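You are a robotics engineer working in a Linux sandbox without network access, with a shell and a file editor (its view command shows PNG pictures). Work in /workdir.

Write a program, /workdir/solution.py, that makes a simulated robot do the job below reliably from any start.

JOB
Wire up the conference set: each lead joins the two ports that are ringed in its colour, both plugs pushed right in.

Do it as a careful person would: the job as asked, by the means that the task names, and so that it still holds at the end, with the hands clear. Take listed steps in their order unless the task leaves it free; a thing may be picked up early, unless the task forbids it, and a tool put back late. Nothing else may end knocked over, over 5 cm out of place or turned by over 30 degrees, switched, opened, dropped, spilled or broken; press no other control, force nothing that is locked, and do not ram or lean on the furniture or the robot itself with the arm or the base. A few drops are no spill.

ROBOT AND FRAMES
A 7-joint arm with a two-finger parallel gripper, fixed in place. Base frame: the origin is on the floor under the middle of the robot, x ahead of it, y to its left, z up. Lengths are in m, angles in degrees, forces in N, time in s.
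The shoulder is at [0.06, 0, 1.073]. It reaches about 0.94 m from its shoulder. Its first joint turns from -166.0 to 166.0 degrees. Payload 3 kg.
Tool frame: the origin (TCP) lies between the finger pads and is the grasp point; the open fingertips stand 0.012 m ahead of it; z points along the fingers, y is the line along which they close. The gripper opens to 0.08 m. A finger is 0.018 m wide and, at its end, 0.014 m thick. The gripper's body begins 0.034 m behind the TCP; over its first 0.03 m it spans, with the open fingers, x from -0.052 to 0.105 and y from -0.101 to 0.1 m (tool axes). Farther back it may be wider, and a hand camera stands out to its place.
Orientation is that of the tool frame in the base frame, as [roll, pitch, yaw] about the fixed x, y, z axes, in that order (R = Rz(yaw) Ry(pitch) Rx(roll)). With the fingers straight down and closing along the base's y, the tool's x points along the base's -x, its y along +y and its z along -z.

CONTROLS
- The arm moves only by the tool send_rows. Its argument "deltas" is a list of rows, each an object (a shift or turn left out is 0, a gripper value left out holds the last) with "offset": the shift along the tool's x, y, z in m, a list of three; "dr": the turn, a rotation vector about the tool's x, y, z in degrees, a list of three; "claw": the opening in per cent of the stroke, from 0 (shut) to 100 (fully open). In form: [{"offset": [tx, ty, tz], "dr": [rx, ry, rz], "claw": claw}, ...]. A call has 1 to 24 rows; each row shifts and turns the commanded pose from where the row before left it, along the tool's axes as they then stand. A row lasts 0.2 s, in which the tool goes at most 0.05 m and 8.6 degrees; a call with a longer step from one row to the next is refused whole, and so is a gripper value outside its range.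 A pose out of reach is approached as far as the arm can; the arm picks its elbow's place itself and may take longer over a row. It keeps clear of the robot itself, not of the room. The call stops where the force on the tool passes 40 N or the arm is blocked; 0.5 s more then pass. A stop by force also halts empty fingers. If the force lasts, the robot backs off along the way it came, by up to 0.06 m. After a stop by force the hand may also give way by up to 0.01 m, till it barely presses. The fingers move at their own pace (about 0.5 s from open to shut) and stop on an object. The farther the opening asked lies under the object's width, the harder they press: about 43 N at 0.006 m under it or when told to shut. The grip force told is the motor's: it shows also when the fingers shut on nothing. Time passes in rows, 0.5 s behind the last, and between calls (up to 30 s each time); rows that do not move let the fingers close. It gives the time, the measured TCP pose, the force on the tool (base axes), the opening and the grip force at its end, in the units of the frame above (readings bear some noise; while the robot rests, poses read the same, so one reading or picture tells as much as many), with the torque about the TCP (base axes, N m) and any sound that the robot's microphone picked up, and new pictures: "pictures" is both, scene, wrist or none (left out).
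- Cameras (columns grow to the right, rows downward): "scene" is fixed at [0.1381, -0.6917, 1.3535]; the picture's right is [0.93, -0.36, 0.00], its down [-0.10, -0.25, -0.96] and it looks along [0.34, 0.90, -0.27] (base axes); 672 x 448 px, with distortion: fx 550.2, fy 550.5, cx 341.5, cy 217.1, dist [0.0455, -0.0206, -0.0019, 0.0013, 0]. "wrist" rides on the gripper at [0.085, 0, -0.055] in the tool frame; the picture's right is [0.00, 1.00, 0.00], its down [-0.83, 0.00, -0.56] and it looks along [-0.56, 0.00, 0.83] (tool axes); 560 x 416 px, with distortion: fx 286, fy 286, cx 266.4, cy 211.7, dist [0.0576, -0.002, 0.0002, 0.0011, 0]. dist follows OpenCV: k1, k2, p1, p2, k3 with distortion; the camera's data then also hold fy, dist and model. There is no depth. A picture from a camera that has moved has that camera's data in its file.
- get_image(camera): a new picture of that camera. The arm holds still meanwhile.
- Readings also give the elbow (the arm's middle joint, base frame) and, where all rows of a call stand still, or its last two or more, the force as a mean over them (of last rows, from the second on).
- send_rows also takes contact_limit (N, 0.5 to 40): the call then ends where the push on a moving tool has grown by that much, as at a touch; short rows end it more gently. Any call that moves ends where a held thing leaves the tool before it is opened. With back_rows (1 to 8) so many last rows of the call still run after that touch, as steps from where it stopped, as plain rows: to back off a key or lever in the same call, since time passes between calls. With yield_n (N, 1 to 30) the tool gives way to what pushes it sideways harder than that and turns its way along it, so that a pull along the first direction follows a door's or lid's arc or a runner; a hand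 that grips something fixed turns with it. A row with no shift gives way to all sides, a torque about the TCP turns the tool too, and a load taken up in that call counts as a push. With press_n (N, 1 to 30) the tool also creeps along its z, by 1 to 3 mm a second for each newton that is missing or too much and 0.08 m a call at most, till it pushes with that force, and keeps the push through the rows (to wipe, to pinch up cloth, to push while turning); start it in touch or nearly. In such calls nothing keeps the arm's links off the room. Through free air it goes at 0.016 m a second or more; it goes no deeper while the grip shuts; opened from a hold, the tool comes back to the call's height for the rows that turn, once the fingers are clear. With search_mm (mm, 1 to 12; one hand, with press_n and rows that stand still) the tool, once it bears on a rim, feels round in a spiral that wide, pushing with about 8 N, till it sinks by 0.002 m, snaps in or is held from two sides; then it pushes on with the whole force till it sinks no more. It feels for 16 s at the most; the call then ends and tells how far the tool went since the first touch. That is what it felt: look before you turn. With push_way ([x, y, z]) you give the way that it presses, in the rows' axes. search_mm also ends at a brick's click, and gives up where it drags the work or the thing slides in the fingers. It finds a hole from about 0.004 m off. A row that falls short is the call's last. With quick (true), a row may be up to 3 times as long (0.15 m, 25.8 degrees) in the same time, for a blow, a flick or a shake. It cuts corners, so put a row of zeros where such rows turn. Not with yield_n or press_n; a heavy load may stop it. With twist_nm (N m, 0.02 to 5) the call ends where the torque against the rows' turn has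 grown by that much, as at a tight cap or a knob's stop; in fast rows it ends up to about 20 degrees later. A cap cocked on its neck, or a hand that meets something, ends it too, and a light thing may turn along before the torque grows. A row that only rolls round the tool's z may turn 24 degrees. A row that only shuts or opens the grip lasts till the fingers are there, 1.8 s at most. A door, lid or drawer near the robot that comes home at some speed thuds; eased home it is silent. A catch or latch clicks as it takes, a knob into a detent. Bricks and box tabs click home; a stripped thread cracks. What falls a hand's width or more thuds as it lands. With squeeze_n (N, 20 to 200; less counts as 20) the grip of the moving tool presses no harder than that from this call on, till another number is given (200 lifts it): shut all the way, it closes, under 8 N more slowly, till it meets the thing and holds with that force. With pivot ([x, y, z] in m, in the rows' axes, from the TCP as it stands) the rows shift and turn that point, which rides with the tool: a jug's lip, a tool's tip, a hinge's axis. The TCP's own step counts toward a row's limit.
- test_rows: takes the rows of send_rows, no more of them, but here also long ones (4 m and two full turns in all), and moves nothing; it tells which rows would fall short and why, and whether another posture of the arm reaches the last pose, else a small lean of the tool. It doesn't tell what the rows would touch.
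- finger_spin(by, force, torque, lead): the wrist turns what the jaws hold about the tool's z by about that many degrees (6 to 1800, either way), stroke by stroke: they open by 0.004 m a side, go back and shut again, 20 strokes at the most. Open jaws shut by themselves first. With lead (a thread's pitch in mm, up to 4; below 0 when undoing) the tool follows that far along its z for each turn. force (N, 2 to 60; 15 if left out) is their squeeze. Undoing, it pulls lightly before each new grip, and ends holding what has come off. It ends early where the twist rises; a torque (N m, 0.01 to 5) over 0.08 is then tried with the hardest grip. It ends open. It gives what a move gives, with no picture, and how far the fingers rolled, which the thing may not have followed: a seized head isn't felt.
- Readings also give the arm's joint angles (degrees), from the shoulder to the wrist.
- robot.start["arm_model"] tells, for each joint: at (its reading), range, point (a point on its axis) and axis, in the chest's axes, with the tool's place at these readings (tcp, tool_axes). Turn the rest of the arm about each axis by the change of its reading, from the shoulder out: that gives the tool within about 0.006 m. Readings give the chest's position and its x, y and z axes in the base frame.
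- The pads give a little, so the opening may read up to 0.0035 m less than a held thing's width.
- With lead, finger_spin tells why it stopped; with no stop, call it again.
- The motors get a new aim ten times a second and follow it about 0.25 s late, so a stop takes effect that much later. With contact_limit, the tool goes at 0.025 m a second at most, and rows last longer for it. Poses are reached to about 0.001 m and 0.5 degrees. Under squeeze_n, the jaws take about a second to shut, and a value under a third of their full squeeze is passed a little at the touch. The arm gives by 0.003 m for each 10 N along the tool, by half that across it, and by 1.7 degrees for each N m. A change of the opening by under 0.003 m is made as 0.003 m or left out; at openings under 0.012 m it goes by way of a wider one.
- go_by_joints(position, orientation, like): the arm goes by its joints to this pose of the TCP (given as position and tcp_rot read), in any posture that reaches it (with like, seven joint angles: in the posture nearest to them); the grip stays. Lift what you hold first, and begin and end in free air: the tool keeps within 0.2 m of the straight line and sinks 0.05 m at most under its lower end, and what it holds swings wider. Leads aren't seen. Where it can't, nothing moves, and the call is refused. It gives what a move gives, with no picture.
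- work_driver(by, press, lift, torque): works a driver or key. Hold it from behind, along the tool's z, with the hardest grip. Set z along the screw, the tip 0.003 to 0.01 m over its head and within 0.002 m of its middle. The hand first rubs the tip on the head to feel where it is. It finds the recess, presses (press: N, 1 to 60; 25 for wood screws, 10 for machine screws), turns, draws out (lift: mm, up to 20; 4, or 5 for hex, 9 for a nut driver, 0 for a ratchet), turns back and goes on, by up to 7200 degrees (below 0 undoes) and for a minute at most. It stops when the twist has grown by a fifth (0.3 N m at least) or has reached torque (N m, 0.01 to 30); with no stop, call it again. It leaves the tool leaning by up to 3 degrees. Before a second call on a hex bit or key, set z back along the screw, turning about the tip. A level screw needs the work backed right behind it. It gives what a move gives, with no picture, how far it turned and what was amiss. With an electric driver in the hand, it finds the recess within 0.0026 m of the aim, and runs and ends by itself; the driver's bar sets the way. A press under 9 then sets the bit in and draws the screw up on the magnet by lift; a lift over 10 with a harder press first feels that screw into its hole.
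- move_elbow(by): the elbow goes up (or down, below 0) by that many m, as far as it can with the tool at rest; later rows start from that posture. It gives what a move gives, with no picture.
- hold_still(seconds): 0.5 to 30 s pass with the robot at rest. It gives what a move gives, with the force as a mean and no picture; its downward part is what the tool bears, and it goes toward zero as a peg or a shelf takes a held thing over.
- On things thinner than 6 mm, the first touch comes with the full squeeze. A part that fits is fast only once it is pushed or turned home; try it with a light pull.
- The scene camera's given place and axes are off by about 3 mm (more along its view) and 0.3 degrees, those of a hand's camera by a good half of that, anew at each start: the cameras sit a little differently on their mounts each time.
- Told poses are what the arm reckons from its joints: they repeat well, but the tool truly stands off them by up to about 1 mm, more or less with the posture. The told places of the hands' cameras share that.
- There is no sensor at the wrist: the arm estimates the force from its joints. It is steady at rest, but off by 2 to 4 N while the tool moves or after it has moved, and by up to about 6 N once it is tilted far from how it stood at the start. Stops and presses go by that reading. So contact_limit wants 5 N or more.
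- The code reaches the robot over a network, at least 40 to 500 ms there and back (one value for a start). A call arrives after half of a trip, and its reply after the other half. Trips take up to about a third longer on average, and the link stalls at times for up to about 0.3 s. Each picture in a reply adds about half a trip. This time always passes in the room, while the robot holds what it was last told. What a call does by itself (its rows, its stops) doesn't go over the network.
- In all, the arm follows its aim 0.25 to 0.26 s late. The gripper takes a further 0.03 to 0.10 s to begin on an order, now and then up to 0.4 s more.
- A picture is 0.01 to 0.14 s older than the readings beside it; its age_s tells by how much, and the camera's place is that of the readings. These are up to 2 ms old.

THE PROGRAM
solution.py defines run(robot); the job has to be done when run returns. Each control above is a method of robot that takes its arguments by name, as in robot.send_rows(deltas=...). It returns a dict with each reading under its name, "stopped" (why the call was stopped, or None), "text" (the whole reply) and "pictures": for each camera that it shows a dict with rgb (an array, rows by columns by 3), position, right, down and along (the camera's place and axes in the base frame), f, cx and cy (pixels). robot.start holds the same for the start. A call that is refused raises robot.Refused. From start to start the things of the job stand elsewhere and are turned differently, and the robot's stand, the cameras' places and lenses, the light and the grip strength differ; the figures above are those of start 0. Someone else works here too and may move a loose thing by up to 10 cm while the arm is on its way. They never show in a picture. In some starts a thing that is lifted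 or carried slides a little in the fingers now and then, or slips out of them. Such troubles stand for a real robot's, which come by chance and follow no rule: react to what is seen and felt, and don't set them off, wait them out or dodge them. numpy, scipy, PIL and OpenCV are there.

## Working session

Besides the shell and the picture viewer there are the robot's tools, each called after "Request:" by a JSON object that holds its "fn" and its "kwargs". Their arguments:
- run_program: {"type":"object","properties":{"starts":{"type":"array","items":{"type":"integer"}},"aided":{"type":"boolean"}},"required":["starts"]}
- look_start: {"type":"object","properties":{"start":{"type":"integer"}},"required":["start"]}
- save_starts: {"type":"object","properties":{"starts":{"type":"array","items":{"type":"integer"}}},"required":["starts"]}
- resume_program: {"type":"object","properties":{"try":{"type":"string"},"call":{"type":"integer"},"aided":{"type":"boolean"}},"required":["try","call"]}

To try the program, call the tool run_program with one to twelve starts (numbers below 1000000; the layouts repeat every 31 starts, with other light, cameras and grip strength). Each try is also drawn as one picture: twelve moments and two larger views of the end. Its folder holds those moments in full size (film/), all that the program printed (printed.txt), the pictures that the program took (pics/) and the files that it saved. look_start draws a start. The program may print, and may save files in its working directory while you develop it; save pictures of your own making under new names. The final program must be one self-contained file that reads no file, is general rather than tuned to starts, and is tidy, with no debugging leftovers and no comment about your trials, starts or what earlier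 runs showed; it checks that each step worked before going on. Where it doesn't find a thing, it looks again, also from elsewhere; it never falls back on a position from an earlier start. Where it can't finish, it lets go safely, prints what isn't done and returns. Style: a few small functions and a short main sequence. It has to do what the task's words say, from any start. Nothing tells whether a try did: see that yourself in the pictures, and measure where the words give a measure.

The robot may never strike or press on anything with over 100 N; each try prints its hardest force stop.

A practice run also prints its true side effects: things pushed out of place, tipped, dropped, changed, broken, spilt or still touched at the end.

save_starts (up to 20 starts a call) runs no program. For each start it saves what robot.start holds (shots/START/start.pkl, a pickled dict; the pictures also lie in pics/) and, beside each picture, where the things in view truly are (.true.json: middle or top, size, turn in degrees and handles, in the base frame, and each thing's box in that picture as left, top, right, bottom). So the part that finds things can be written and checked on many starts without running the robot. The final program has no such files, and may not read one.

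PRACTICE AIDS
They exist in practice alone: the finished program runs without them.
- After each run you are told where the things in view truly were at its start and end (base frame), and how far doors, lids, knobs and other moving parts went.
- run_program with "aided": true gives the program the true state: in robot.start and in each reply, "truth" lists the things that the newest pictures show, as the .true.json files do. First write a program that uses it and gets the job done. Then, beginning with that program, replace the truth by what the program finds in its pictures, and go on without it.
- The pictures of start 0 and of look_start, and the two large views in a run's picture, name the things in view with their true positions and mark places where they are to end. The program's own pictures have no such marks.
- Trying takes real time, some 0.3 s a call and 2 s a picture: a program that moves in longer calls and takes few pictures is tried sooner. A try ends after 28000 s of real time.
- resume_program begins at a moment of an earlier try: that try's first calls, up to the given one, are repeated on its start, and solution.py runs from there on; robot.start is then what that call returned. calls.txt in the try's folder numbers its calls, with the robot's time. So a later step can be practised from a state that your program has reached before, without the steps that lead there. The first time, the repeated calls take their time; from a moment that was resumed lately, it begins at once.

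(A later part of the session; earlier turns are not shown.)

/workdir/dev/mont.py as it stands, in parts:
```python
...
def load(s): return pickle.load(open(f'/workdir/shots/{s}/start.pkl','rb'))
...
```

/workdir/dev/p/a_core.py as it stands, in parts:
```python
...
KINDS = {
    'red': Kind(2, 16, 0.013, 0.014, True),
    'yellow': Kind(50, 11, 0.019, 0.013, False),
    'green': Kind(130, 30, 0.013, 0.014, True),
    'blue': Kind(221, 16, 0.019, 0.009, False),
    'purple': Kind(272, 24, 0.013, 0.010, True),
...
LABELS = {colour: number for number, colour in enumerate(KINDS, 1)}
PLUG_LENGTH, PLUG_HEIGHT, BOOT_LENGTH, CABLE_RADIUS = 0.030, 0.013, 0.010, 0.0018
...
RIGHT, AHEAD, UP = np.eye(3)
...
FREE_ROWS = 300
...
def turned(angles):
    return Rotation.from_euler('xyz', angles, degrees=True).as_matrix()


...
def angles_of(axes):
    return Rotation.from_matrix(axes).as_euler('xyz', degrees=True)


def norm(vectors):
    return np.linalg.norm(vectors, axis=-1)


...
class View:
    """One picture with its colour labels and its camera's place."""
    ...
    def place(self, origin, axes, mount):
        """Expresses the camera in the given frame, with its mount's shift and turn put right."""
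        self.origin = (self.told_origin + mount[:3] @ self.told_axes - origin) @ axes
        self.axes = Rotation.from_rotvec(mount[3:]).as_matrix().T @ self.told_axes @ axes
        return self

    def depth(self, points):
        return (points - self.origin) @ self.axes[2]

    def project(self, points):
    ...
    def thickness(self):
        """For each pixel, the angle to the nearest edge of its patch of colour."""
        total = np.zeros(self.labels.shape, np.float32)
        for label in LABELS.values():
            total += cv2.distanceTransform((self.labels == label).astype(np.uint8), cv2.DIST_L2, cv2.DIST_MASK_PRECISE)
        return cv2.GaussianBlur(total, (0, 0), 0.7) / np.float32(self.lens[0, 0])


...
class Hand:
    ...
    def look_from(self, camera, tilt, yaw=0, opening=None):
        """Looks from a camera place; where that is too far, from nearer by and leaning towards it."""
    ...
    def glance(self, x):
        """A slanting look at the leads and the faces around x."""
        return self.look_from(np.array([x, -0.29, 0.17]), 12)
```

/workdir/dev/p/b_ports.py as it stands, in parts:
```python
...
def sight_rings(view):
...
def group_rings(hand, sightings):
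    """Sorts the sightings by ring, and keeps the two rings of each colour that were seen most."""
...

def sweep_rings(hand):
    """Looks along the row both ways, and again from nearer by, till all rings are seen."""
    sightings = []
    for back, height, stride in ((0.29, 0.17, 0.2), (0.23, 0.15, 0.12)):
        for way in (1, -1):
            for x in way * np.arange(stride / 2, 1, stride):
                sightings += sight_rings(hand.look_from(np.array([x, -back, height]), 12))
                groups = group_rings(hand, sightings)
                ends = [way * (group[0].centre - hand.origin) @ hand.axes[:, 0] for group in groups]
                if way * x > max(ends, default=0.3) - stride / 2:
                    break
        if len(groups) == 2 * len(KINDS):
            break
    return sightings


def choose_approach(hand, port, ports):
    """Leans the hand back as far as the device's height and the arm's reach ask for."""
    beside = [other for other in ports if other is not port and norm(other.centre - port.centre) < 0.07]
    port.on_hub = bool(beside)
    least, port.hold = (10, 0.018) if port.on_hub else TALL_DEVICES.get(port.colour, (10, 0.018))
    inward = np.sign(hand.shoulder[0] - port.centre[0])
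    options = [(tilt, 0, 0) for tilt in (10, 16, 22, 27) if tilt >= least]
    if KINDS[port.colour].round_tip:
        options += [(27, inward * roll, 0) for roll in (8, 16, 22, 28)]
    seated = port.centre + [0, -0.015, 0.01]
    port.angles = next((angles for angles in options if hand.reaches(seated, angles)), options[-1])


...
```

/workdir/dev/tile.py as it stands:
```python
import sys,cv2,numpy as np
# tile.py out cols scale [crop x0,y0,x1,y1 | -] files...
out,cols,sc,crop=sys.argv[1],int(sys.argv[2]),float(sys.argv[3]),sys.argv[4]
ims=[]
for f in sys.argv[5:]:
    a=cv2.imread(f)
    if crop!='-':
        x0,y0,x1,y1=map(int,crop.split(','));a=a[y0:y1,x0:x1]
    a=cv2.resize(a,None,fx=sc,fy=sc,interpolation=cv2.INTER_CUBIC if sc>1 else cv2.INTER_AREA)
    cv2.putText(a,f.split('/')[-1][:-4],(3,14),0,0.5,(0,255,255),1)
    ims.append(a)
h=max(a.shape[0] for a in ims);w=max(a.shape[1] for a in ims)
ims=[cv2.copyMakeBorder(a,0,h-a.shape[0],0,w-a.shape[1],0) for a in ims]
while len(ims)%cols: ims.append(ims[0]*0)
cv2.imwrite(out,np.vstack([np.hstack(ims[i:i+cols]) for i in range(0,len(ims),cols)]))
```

```bash
cd /workdir; for s in 4 10 24; do cut -c1-200 runs/009_start$s/printed.txt; done; ls runs/009_start4/pics | grep png | tr '\n' ' '; python3 dev/tile.py viz/a.png 6 0.4 - runs/009_start4/pics/*wrist.png
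```

```text
row True [0.7229 0.1366 0.9208] [  0.     0.   -48.05]
frame [0.7201 0.134  0.9256] [  0.     0.   -48.46] mount [0.88 1.32 1.63] [-0.03 -0.06 -0.02] t 43.6
the green port of the hub [-415.9    0.    48. ] (10, 0, 0)
the red port of the hub [-3.68e+02  1.00e-01  4.79e+01] (10, 0, 0)
the blue port of the hub [-319.8   -0.    48.2] (10, 0, 0)
the yellow port of the hub [-272.    -0.    48.2] (10, 0, 0)
the purple port of the hub [-224.    -0.    48.1] (10, 0, 0)
the blue port of its device [-119.9   -0.2   47.9] (22, 0, 0)
the yellow port of its device [ 0.  -0.  47.6] (10, 0, 0)
the purple port of its device [1.202e+02 1.000e-01 4.750e+01] (27, np.float64(-28.0), 0)
{'stopped': None, 'text': 'every row is in reach', 'every row is in reach': '', 'truth': [{'name': 'green lead', 'centre': [0.342, 0.334, 0.928], 'corners': [[0.216, 0.489, 0.932], [0.468, 0.178, 0.93
{'stopped': None, 'text': 'every row is in reach', 'every row is in reach': '', 'truth': [{'name': 'green lead', 'centre': [0.342, 0.334, 0.928], 'corners': [[0.216, 0.489, 0.932], [0.468, 0.178, 0.93
row True [0.6187 0.1834 0.9181] [  0.     0.   -52.64]
frame [0.6078 0.1738 0.9262] [  0.     0.   -48.43] mount [-1.28  0.45 -2.75] [-0.05  0.28  0.51] t 40.7
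the green port of its device [-4.266e+02  2.000e-01  4.830e+01] (27, 0, 0)
the red port of its device [-3.011e+02 -2.000e-01  4.820e+01] (10, 0, 0)
the green port of the hub [-1.922e+02  1.000e-01  4.820e+01] (10, 0, 0)
the red port of the hub [-1.44e+02  1.00e-01  4.81e+01] (10, 0, 0)
the blue port of the hub [-95.9  -0.1  48. ] (10, 0, 0)
the yellow port of the hub [-47.9   0.1  47.7] (10, 0, 0)
the purple port of the hub [ 0.  -0.3 48. ] (10, 0, 0)
the blue port of its device [103.9  -0.3  47.8] (22, 0, 0)
the yellow port of its device [224.2   0.4  47.3] (10, 0, 0)
{'stopped': None, 'text': 'every row is in reach', 'every row is in reach': '', 'truth': [{'name': 'green lead', 'centre': [0.244, 0.344, 0.928], 'corners': [[0.116, 0.498, 0.932], [0.372, 0.19, 0.932
{'stopped': None, 'text': "would fall short: row 17 (row 17: the arm would meet the robot's body; short by 0.005 m and 7.0 degrees; another posture of the arm reaches the last pose)", 'would fall shor
row True [0.5493 0.4824 0.9161] [  0.    0.  -46.8]
frame [0.5405 0.4747 0.9266] [  0.     0.   -48.56] mount [ 0.66 -1.1  -0.38] [ 0.08 -0.19 -0.01] t 52.1
the green port of its device [-4.26e+02  1.00e-01  4.81e+01] (27, 0, 0)
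the red port of its device [-3.01e+02 -1.00e-01  4.82e+01] (10, 0, 0)
the green port of the hub [-192.2   -0.2   48.2] (10, 0, 0)
the red port of the hub [-1.443e+02  1.000e-01  4.790e+01] (10, 0, 0)
the blue port of the hub [-96.2   0.   47.9] (10, 0, 0)
the yellow port of the hub [-48.    0.1  48.1] (10, 0, 0)
the purple port of the hub [ 0.  -0.  48.1] (10, 0, 0)
the blue port of its device [ 1.04e+02 -1.00e-01  4.78e+01] (22, 0, 0)
the yellow port of its device [2.238e+02 1.000e-01 4.780e+01] (10, 0, 0)
the purple port of its device [343.7   0.   48.1] (27, 0, 0)
{'stopped': None, 'text': 'every row is in reach', 'every row is in reach': '', 'truth': [{'name': 'green lead', 'centre': [0.333, 0.487, 0.928], 'corners': [[0.205, 0.64, 0.932], [0.462, 0.334, 0.932
{'stopped': None, 'text': 'every row is in reach', 'every row is in reach': '', 'truth': [{'name': 'green lead', 'centre': [0.333, 0.487, 0.928], 'corners': [[0.205, 0.64, 0.932], [0.462, 0.334, 0.932
000_scene.png 000_wrist.png 002_wrist.png 005_wrist.png 007_wrist.png 009_wrist.png 012_wrist.png 015_wrist.png 017_wrist.png 019_wrist.png 022_wrist.png 024_wrist.png 026_wrist.png 029_wrist.png 031_wrist.png 033_wrist.png 036_wrist.png 038_wrist.png 041_wrist.png 044_wrist.png 047_wrist.png 049_wrist.png 052_wrist.png 054_wrist.png 057_wrist.png 058_scene.png 
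```

View /workdir/viz/a.png

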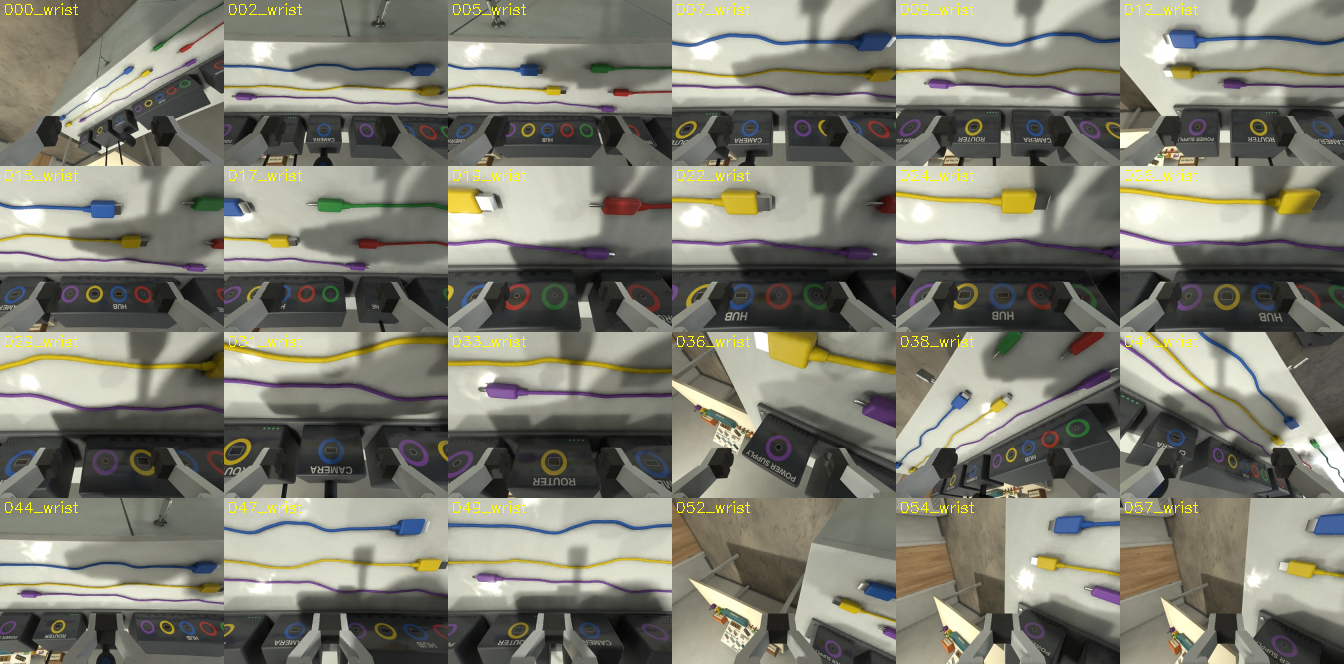

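```bash
cd /workdir/dev/p; python3 - <<'E'
s=open('b_ports.py').read()
a=s.index('def sweep_rings');b=s.index('def choose_approach')
s=s[:a]+'''def sweep_rings(hand):
    """Looks along the row both ways, and again from nearer by, till all rings are seen."""
    sightings = []
    for back, height, stride in ((0.28, 0.17, 0.2), (0.22, 0.14, 0.1)):
        for way in (1, -1):
            for x in way * np.arange(stride / 2, 1, stride):
                sightings += sight_rings(hand.look_from(np.array([x, -back, height]), 20))
                groups = group_rings(hand, sightings)
                if len(groups) == 2 * len(KINDS):
                    return sightings
                ends = [way * (group[0].centre - hand.origin) @ hand.axes[:, 0] for group in groups]
                if way * x > max(ends, default=0.3):
                    break
    return sightings


'''+s[b:]
open('b_ports.py','w').write(s)
s=open('a_core.py').read()
s=s.replace("np.array([x, -0.29, 0.17]), 12)","np.array([x, -0.28, 0.17]), 16)")
open('a_core.py','w').write(s)
E
cat > c_leads.py <<'E'
# ---------------------------------------------------------------- the leads

@dataclass
class Plug:
    """A plug's body: its middle, and its axes (across, towards the tip, up) as columns."""
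    colour: str
    centre: np.ndarray
    axes: np.ndarray
    match: float = 0.0

    @property
    def kind(self):
        return KINDS[self.colour]

    @property
    def front(self):
        return self.centre + PLUG_LENGTH / 2 * self.axes[:, 1]

    def own(self, points):
        return (points - self.centre) @ self.axes

    def shapes(self):
        """Corner points of the body, the boot and the tip, each a convex shape."""
        half = np.array([self.kind.width, PLUG_LENGTH, PLUG_HEIGHT]) / 2
        signs = np.array(list(itertools.product((-1, 1), repeat=3)))
        body = np.concatenate([signs * (half - 0.0013 * (1 - axis)) for axis in np.eye(3)])
        around = np.array([[np.cos(a), 0, np.sin(a)] for a in np.arange(8) * np.pi / 4])
        boot = np.r_[0.004 * around - half[1] * AHEAD, 0.0024 * around - (half[1] + BOOT_LENGTH + 0.002) * AHEAD]
        tip = signs * [half[0] - 0.003, self.kind.tip / 2, 0.004] + (half[1] + self.kind.tip / 2) * AHEAD
        return [self.centre + shape @ self.axes.T for shape in (body, boot, tip)]


def inside(view, corners, pixels):
    """How many pixels deep each pixel lies in the outline of a convex shape."""
    points = view.project(corners)
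    outline = points[cv2.convexHull(points.astype(np.float32), returnPoints=False)[:, 0]]
    edges = np.roll(outline, -1, 0) - outline
    normals = edges[:, ::-1] * [-1, 1] / (norm(edges)[:, None] + 1e-9)
    return (normals @ pixels.T - (normals * outline).sum(1)[:, None]).min(0)


def fit_plug(views, guess, slack):
    """Moves a plug till its outline fits its colour in the views.

    slack is how unsure the guess is: across, along and up in m, then pitch and yaw in degrees.
    """
    patches = []
    for view in views:
        spots = view.project(np.concatenate(guess.shapes()[:2]))
        low = np.maximum(spots.min(0).astype(int) - 12, 0)
        high = np.minimum(spots.max(0).astype(int) + 13, view.labels.shape[::-1])
        if (high - low > 24).all():
            rows, columns = np.mgrid[low[1]:high[1], low[0]:high[0]].reshape(2, -1)
            labels = view.labels[rows, columns]
            told = (labels == 0) | (labels == LABELS[guess.colour])
            patches.append((view, np.c_[columns, rows][told].astype(float), labels[told] > 0))
    if not patches:
        return Plug(guess.colour, guess.centre, guess.axes)

    def moved(x):
        x = x * slack
        return Plug(guess.colour, guess.centre + guess.axes @ x[:3], guess.axes @ turned([x[3], 0, x[4]]))

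    def covers(x, softness):
        shapes = moved(x).shapes()[:2]
        return [0.5 + 0.5 * np.tanh(np.maximum(*(inside(view, shape, pixels) for shape in shapes)) / softness)
                for view, pixels, _ in patches]

    def misfit(x, softness):
        return np.concatenate([0.7 * (cover - own) for cover, (_, _, own) in zip(covers(x, softness), patches)] + [x])

    x = np.zeros(5)
    for softness in (4.0, 1.3):
        x = least_squares(misfit, x, args=(softness,), method='lm', ftol=1e-4, xtol=1e-3, max_nfev=120).x
    plug = moved(x)
    plug.match = min(cover @ own / (cover.sum() + 1) for cover, (_, _, own) in zip(covers(x, 0.5), patches))
    plug.cost = (misfit(x, 1.3) ** 2).sum()
    return plug


class Patch:
    """The leads on a stretch of the top, as balls that fit inside their colour in all views."""

    def __init__(self, views, x):
        self.views = views
        xs, ys = x + np.arange(-0.13, 0.13, 0.0015), np.arange(-0.215, 0.03, 0.0015)
        zs = np.r_[np.arange(0.0005, 0.016, 0.001), np.arange(0.017, 0.058, 0.002)]
        grid = np.stack(np.meshgrid(xs, ys, zs, indexing='ij'), -1).reshape(-1, len(zs), 3).astype(np.float32)
        labels = np.zeros(grid.shape[:2], np.uint8)
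        radii, witnesses = np.full(grid.shape[:2], np.inf), np.zeros(grid.shape[:2], int)
        for view in views:
            pixels = view.project(grid).astype(np.float32)
            seen = ((pixels > 0) & (pixels < [view.labels.shape[1] - 1, FREE_ROWS])).all(-1)
            label = cv2.remap(view.labels, pixels, None, cv2.INTER_NEAREST)
            radius = cv2.remap(view.thickness(), pixels, None, cv2.INTER_LINEAR) * view.depth(grid)
            labels = np.where(seen & (witnesses == 0), label, labels)
            radii = np.where(seen, np.minimum(radii, radius * (label == labels)), radii)
            witnesses += seen
        on_face = (grid[..., 1] > -0.015) & (grid[..., 2] > 0.02)
        radii[(witnesses < 2) | (labels == 0) | on_face] = 0
        points, sizes, names = [], [], []
        for label in LABELS.values():
            own = radii * (labels == label)
            level = (own - 0.01 * zs * (own > 0)).argmax(1)
            column = np.flatnonzero(own[np.arange(len(own)), level] > 0.0011)
            points.append(grid[column, level[column]])
            sizes.append(own[column, level[column]])
            names.append(np.full(len(column), label))
        self.points, self.radii, self.labels = map(np.concatenate, (points, sizes, names))

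    def plugs(self, colour):
        """The plugs of that colour that lie on the top."""
        own = self.labels == LABELS[colour]
        thick = own & (self.radii > 0.0036) & (self.points[:, 2] < 0.026)
        found = []
        while thick.sum() > 10:
            seed = self.points[thick][self.radii[thick].argmax()]
            blob = thick & (norm(self.points - seed) < 0.028)
            thick &= ~blob
            centre = np.average(self.points[blob], 0, self.radii[blob] ** 2)
            near = self.points[own & (norm(self.points - centre) < 0.028), :2] - centre[:2]
            way = np.linalg.svd(near, full_matrices=False)[2][0]
            yaw = np.degrees(np.arctan2(-way[0], way[1]))
            centre[2] = np.clip(centre[2], PLUG_HEIGHT / 2, 0.02)
            fits = [fit_plug(self.views, Plug(colour, centre, turned([0, 0, yaw + flip])), [0.006, 0.008, 0.003, 4, 20])
                    for flip in (0, 180)]
            best = min(fits, key=lambda plug: plug.cost)
            if best.match > 0.75:
                found.append(best)
                thick &= norm(self.points - best.centre) > 0.03
        return found


def look_closely(hand, x, glance):
    return Patch([glance] + [hand.look_from(np.array([x + aside, -0.16, 0.19]), -8) for aside in (-0.06, 0.06)], x)


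E
cat > ../t5.py <<'E'
import sys,pickle,time
src=''.join(open('/workdir/dev/p/'+f).read() for f in('a_core.py','b_ports.py','c_leads.py'));exec(src)
COL={1:(0,0,255),2:(0,200,200),3:(0,200,0),4:(255,80,0),5:(255,0,200)}
T=[]
for s in (4,10,24):
    d=pickle.load(open(f'/workdir/runs/009_start{s}/s.pkl','rb'))
    for w in d['V']:
        V=[View(p).place(d['origin'],d['axes'],d['mount']) for p in w]
        x=(V[1].origin[0]+V[2].origin[0])/2
        t=time.time();P=Patch(V,x);t1=time.time()-t
        im=np.full((250*2,260*2,3),255,np.uint8)
        for p,r,l in zip(P.points,P.radii,P.labels):
            c=(int((p[0]-x+.13)*2000),int((0.03-p[1])*2000));cv2.circle(im,c,1,COL[l] if p[2]<0.004 else tuple(int(a*.55) for a in COL[l]) if p[2]<0.01 else (0,0,0),-1)
        for c in KINDS:
            t=time.time()
            for pl in P.plugs(c):
                tr=[q for q in d['truth'] if q['name']==c+' plug']
                for q in tr:
                    yw=q['yaw']-angles_of(d['axes'])[2];a=turned([0,0,yw])[:,1]
                    ce=(np.array(q['centre'])-d['origin'])@d['axes']+a*(0.005-KINDS[c].tip/2)
                    if norm(ce-pl.centre)<0.05: print(s,c,(pl.centre*1e3).round(1),angles_of(pl.axes).round(1),'err',((pl.centre-ce)*1e3).round(1),'yaw',round(yw,1),'match %.2f t %.2f %.2f'%(pl.match,t1,time.time()-t))
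                h=cv2.convexHull(((pl.shapes()[0][:,:2]-[x-.13,0.03])*[2000,-2000]).astype(np.int32));cv2.polylines(im,[h],True,(0,0,0))
        thin=(P.radii<0.003);print('   cable z',np.percentile(P.points[thin,2]*1e3,[10,25,50,75,90]).round(1),'r',np.percentile(P.radii*1e3,[25,50,75]).round(1))
        T.append(im)
cv2.imwrite('/workdir/viz/a.png',np.vstack([np.hstack(T[:3]),np.hstack(T[3:])]))
E
python3 ../t5.py
```

```text
   cable z [0.5 1.5 2.5 3.5 4.5] r [1.3 1.5 1.6]
4 yellow [ 368.  -104.2    5.7] [ -1.6   0.  -89.5] err [-0.2  0.3 -0.7] yaw -90.5 match 0.90 t 0.26 0.16
4 blue [ 351.3 -156.9    6.2] [  1.9   0.  -89.7] err [-0.8 -0.3 -0.2] yaw -90.5 match 0.91 t 0.26 0.21
   cable z [ 0.5  4.5 10.5 35.  51. ] r [2.  3.8 6.7]
10 red [-229.8 -115.7    6.6] [  1.6  -0.  -94.4] err [-0.3  0.3  0.8] yaw -93.6 match 0.87 t 0.28 0.25
10 yellow [-167.2  -36.5    6.5] [-3.1  0.  88.2] err [0.5 0.3 0.7] yaw 90.4 match 0.89 t 0.28 0.24
10 green [-146.2 -165.8    6.6] [ -0.6   0.  -91.6] err [-0.5  0.5  0.8] yaw -91.6 match 0.92 t 0.28 0.21
   cable z [ 0.5  2.5  3.5  6.5 10.5] r [1.5 1.8 4.4]
10 yellow [ 287.6 -101.6    5.4] [ -2.6   0.  -87.5] err [-0.3  1.2 -0.4] yaw -88.6 match 0.89 t 0.34 0.13
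10 blue [ 354.4 -153.2    6.3] [ -0.1   0.  -91.7] err [-0.3  0.3  0.5] yaw -91.6 match 0.91 t 0.34 0.13
10 purple [201.  -37.9   6.2] [  0.5   0.  -84.8] err [-0.3  0.   0.4] yaw -84.6 match 0.88 t 0.34 0.17
   cable z [ 0.5  1.5  3.5  7.5 17. ] r [1.5 2.5 5.2]
24 yellow [ 40.9 -24.4   6.9] [ 0.1  0.  56.3] err [ 1.9 -0.3  0.5] yaw 56.6 match 0.89 t 0.27 0.14
24 green [  76.9 -152.9    6.5] [  0.7   0.  -91.6] err [-0.2  0.2  1.1] yaw -91.4 match 0.90 t 0.27 0.18
   cable z [0.5 1.5 3.5 5.5 8.5] r [1.5 1.7 3.9]
24 yellow [474.5 -86.2   5. ] [ -4.7   0.  -76.9] err [ 0.1  0.  -0.4] yaw -79.4 match 0.90 t 0.27 0.33
24 blue [ 609.  -159.8    6.3] [  0.    0.  -89.6] err [0.4 0.1 0.9] yaw -89.4 match 0.93 t 0.27 0.14
24 purple [360.8 -52.2   7.2] [-11.1   0.   77.8] err [-0.3 -0.9  1.8] yaw -92.4 match 0.83 t 0.27 0.18
   cable z [ 0.5  1.5  3.5  8.5 23. ] r [1.6 2.6 5.2]
```

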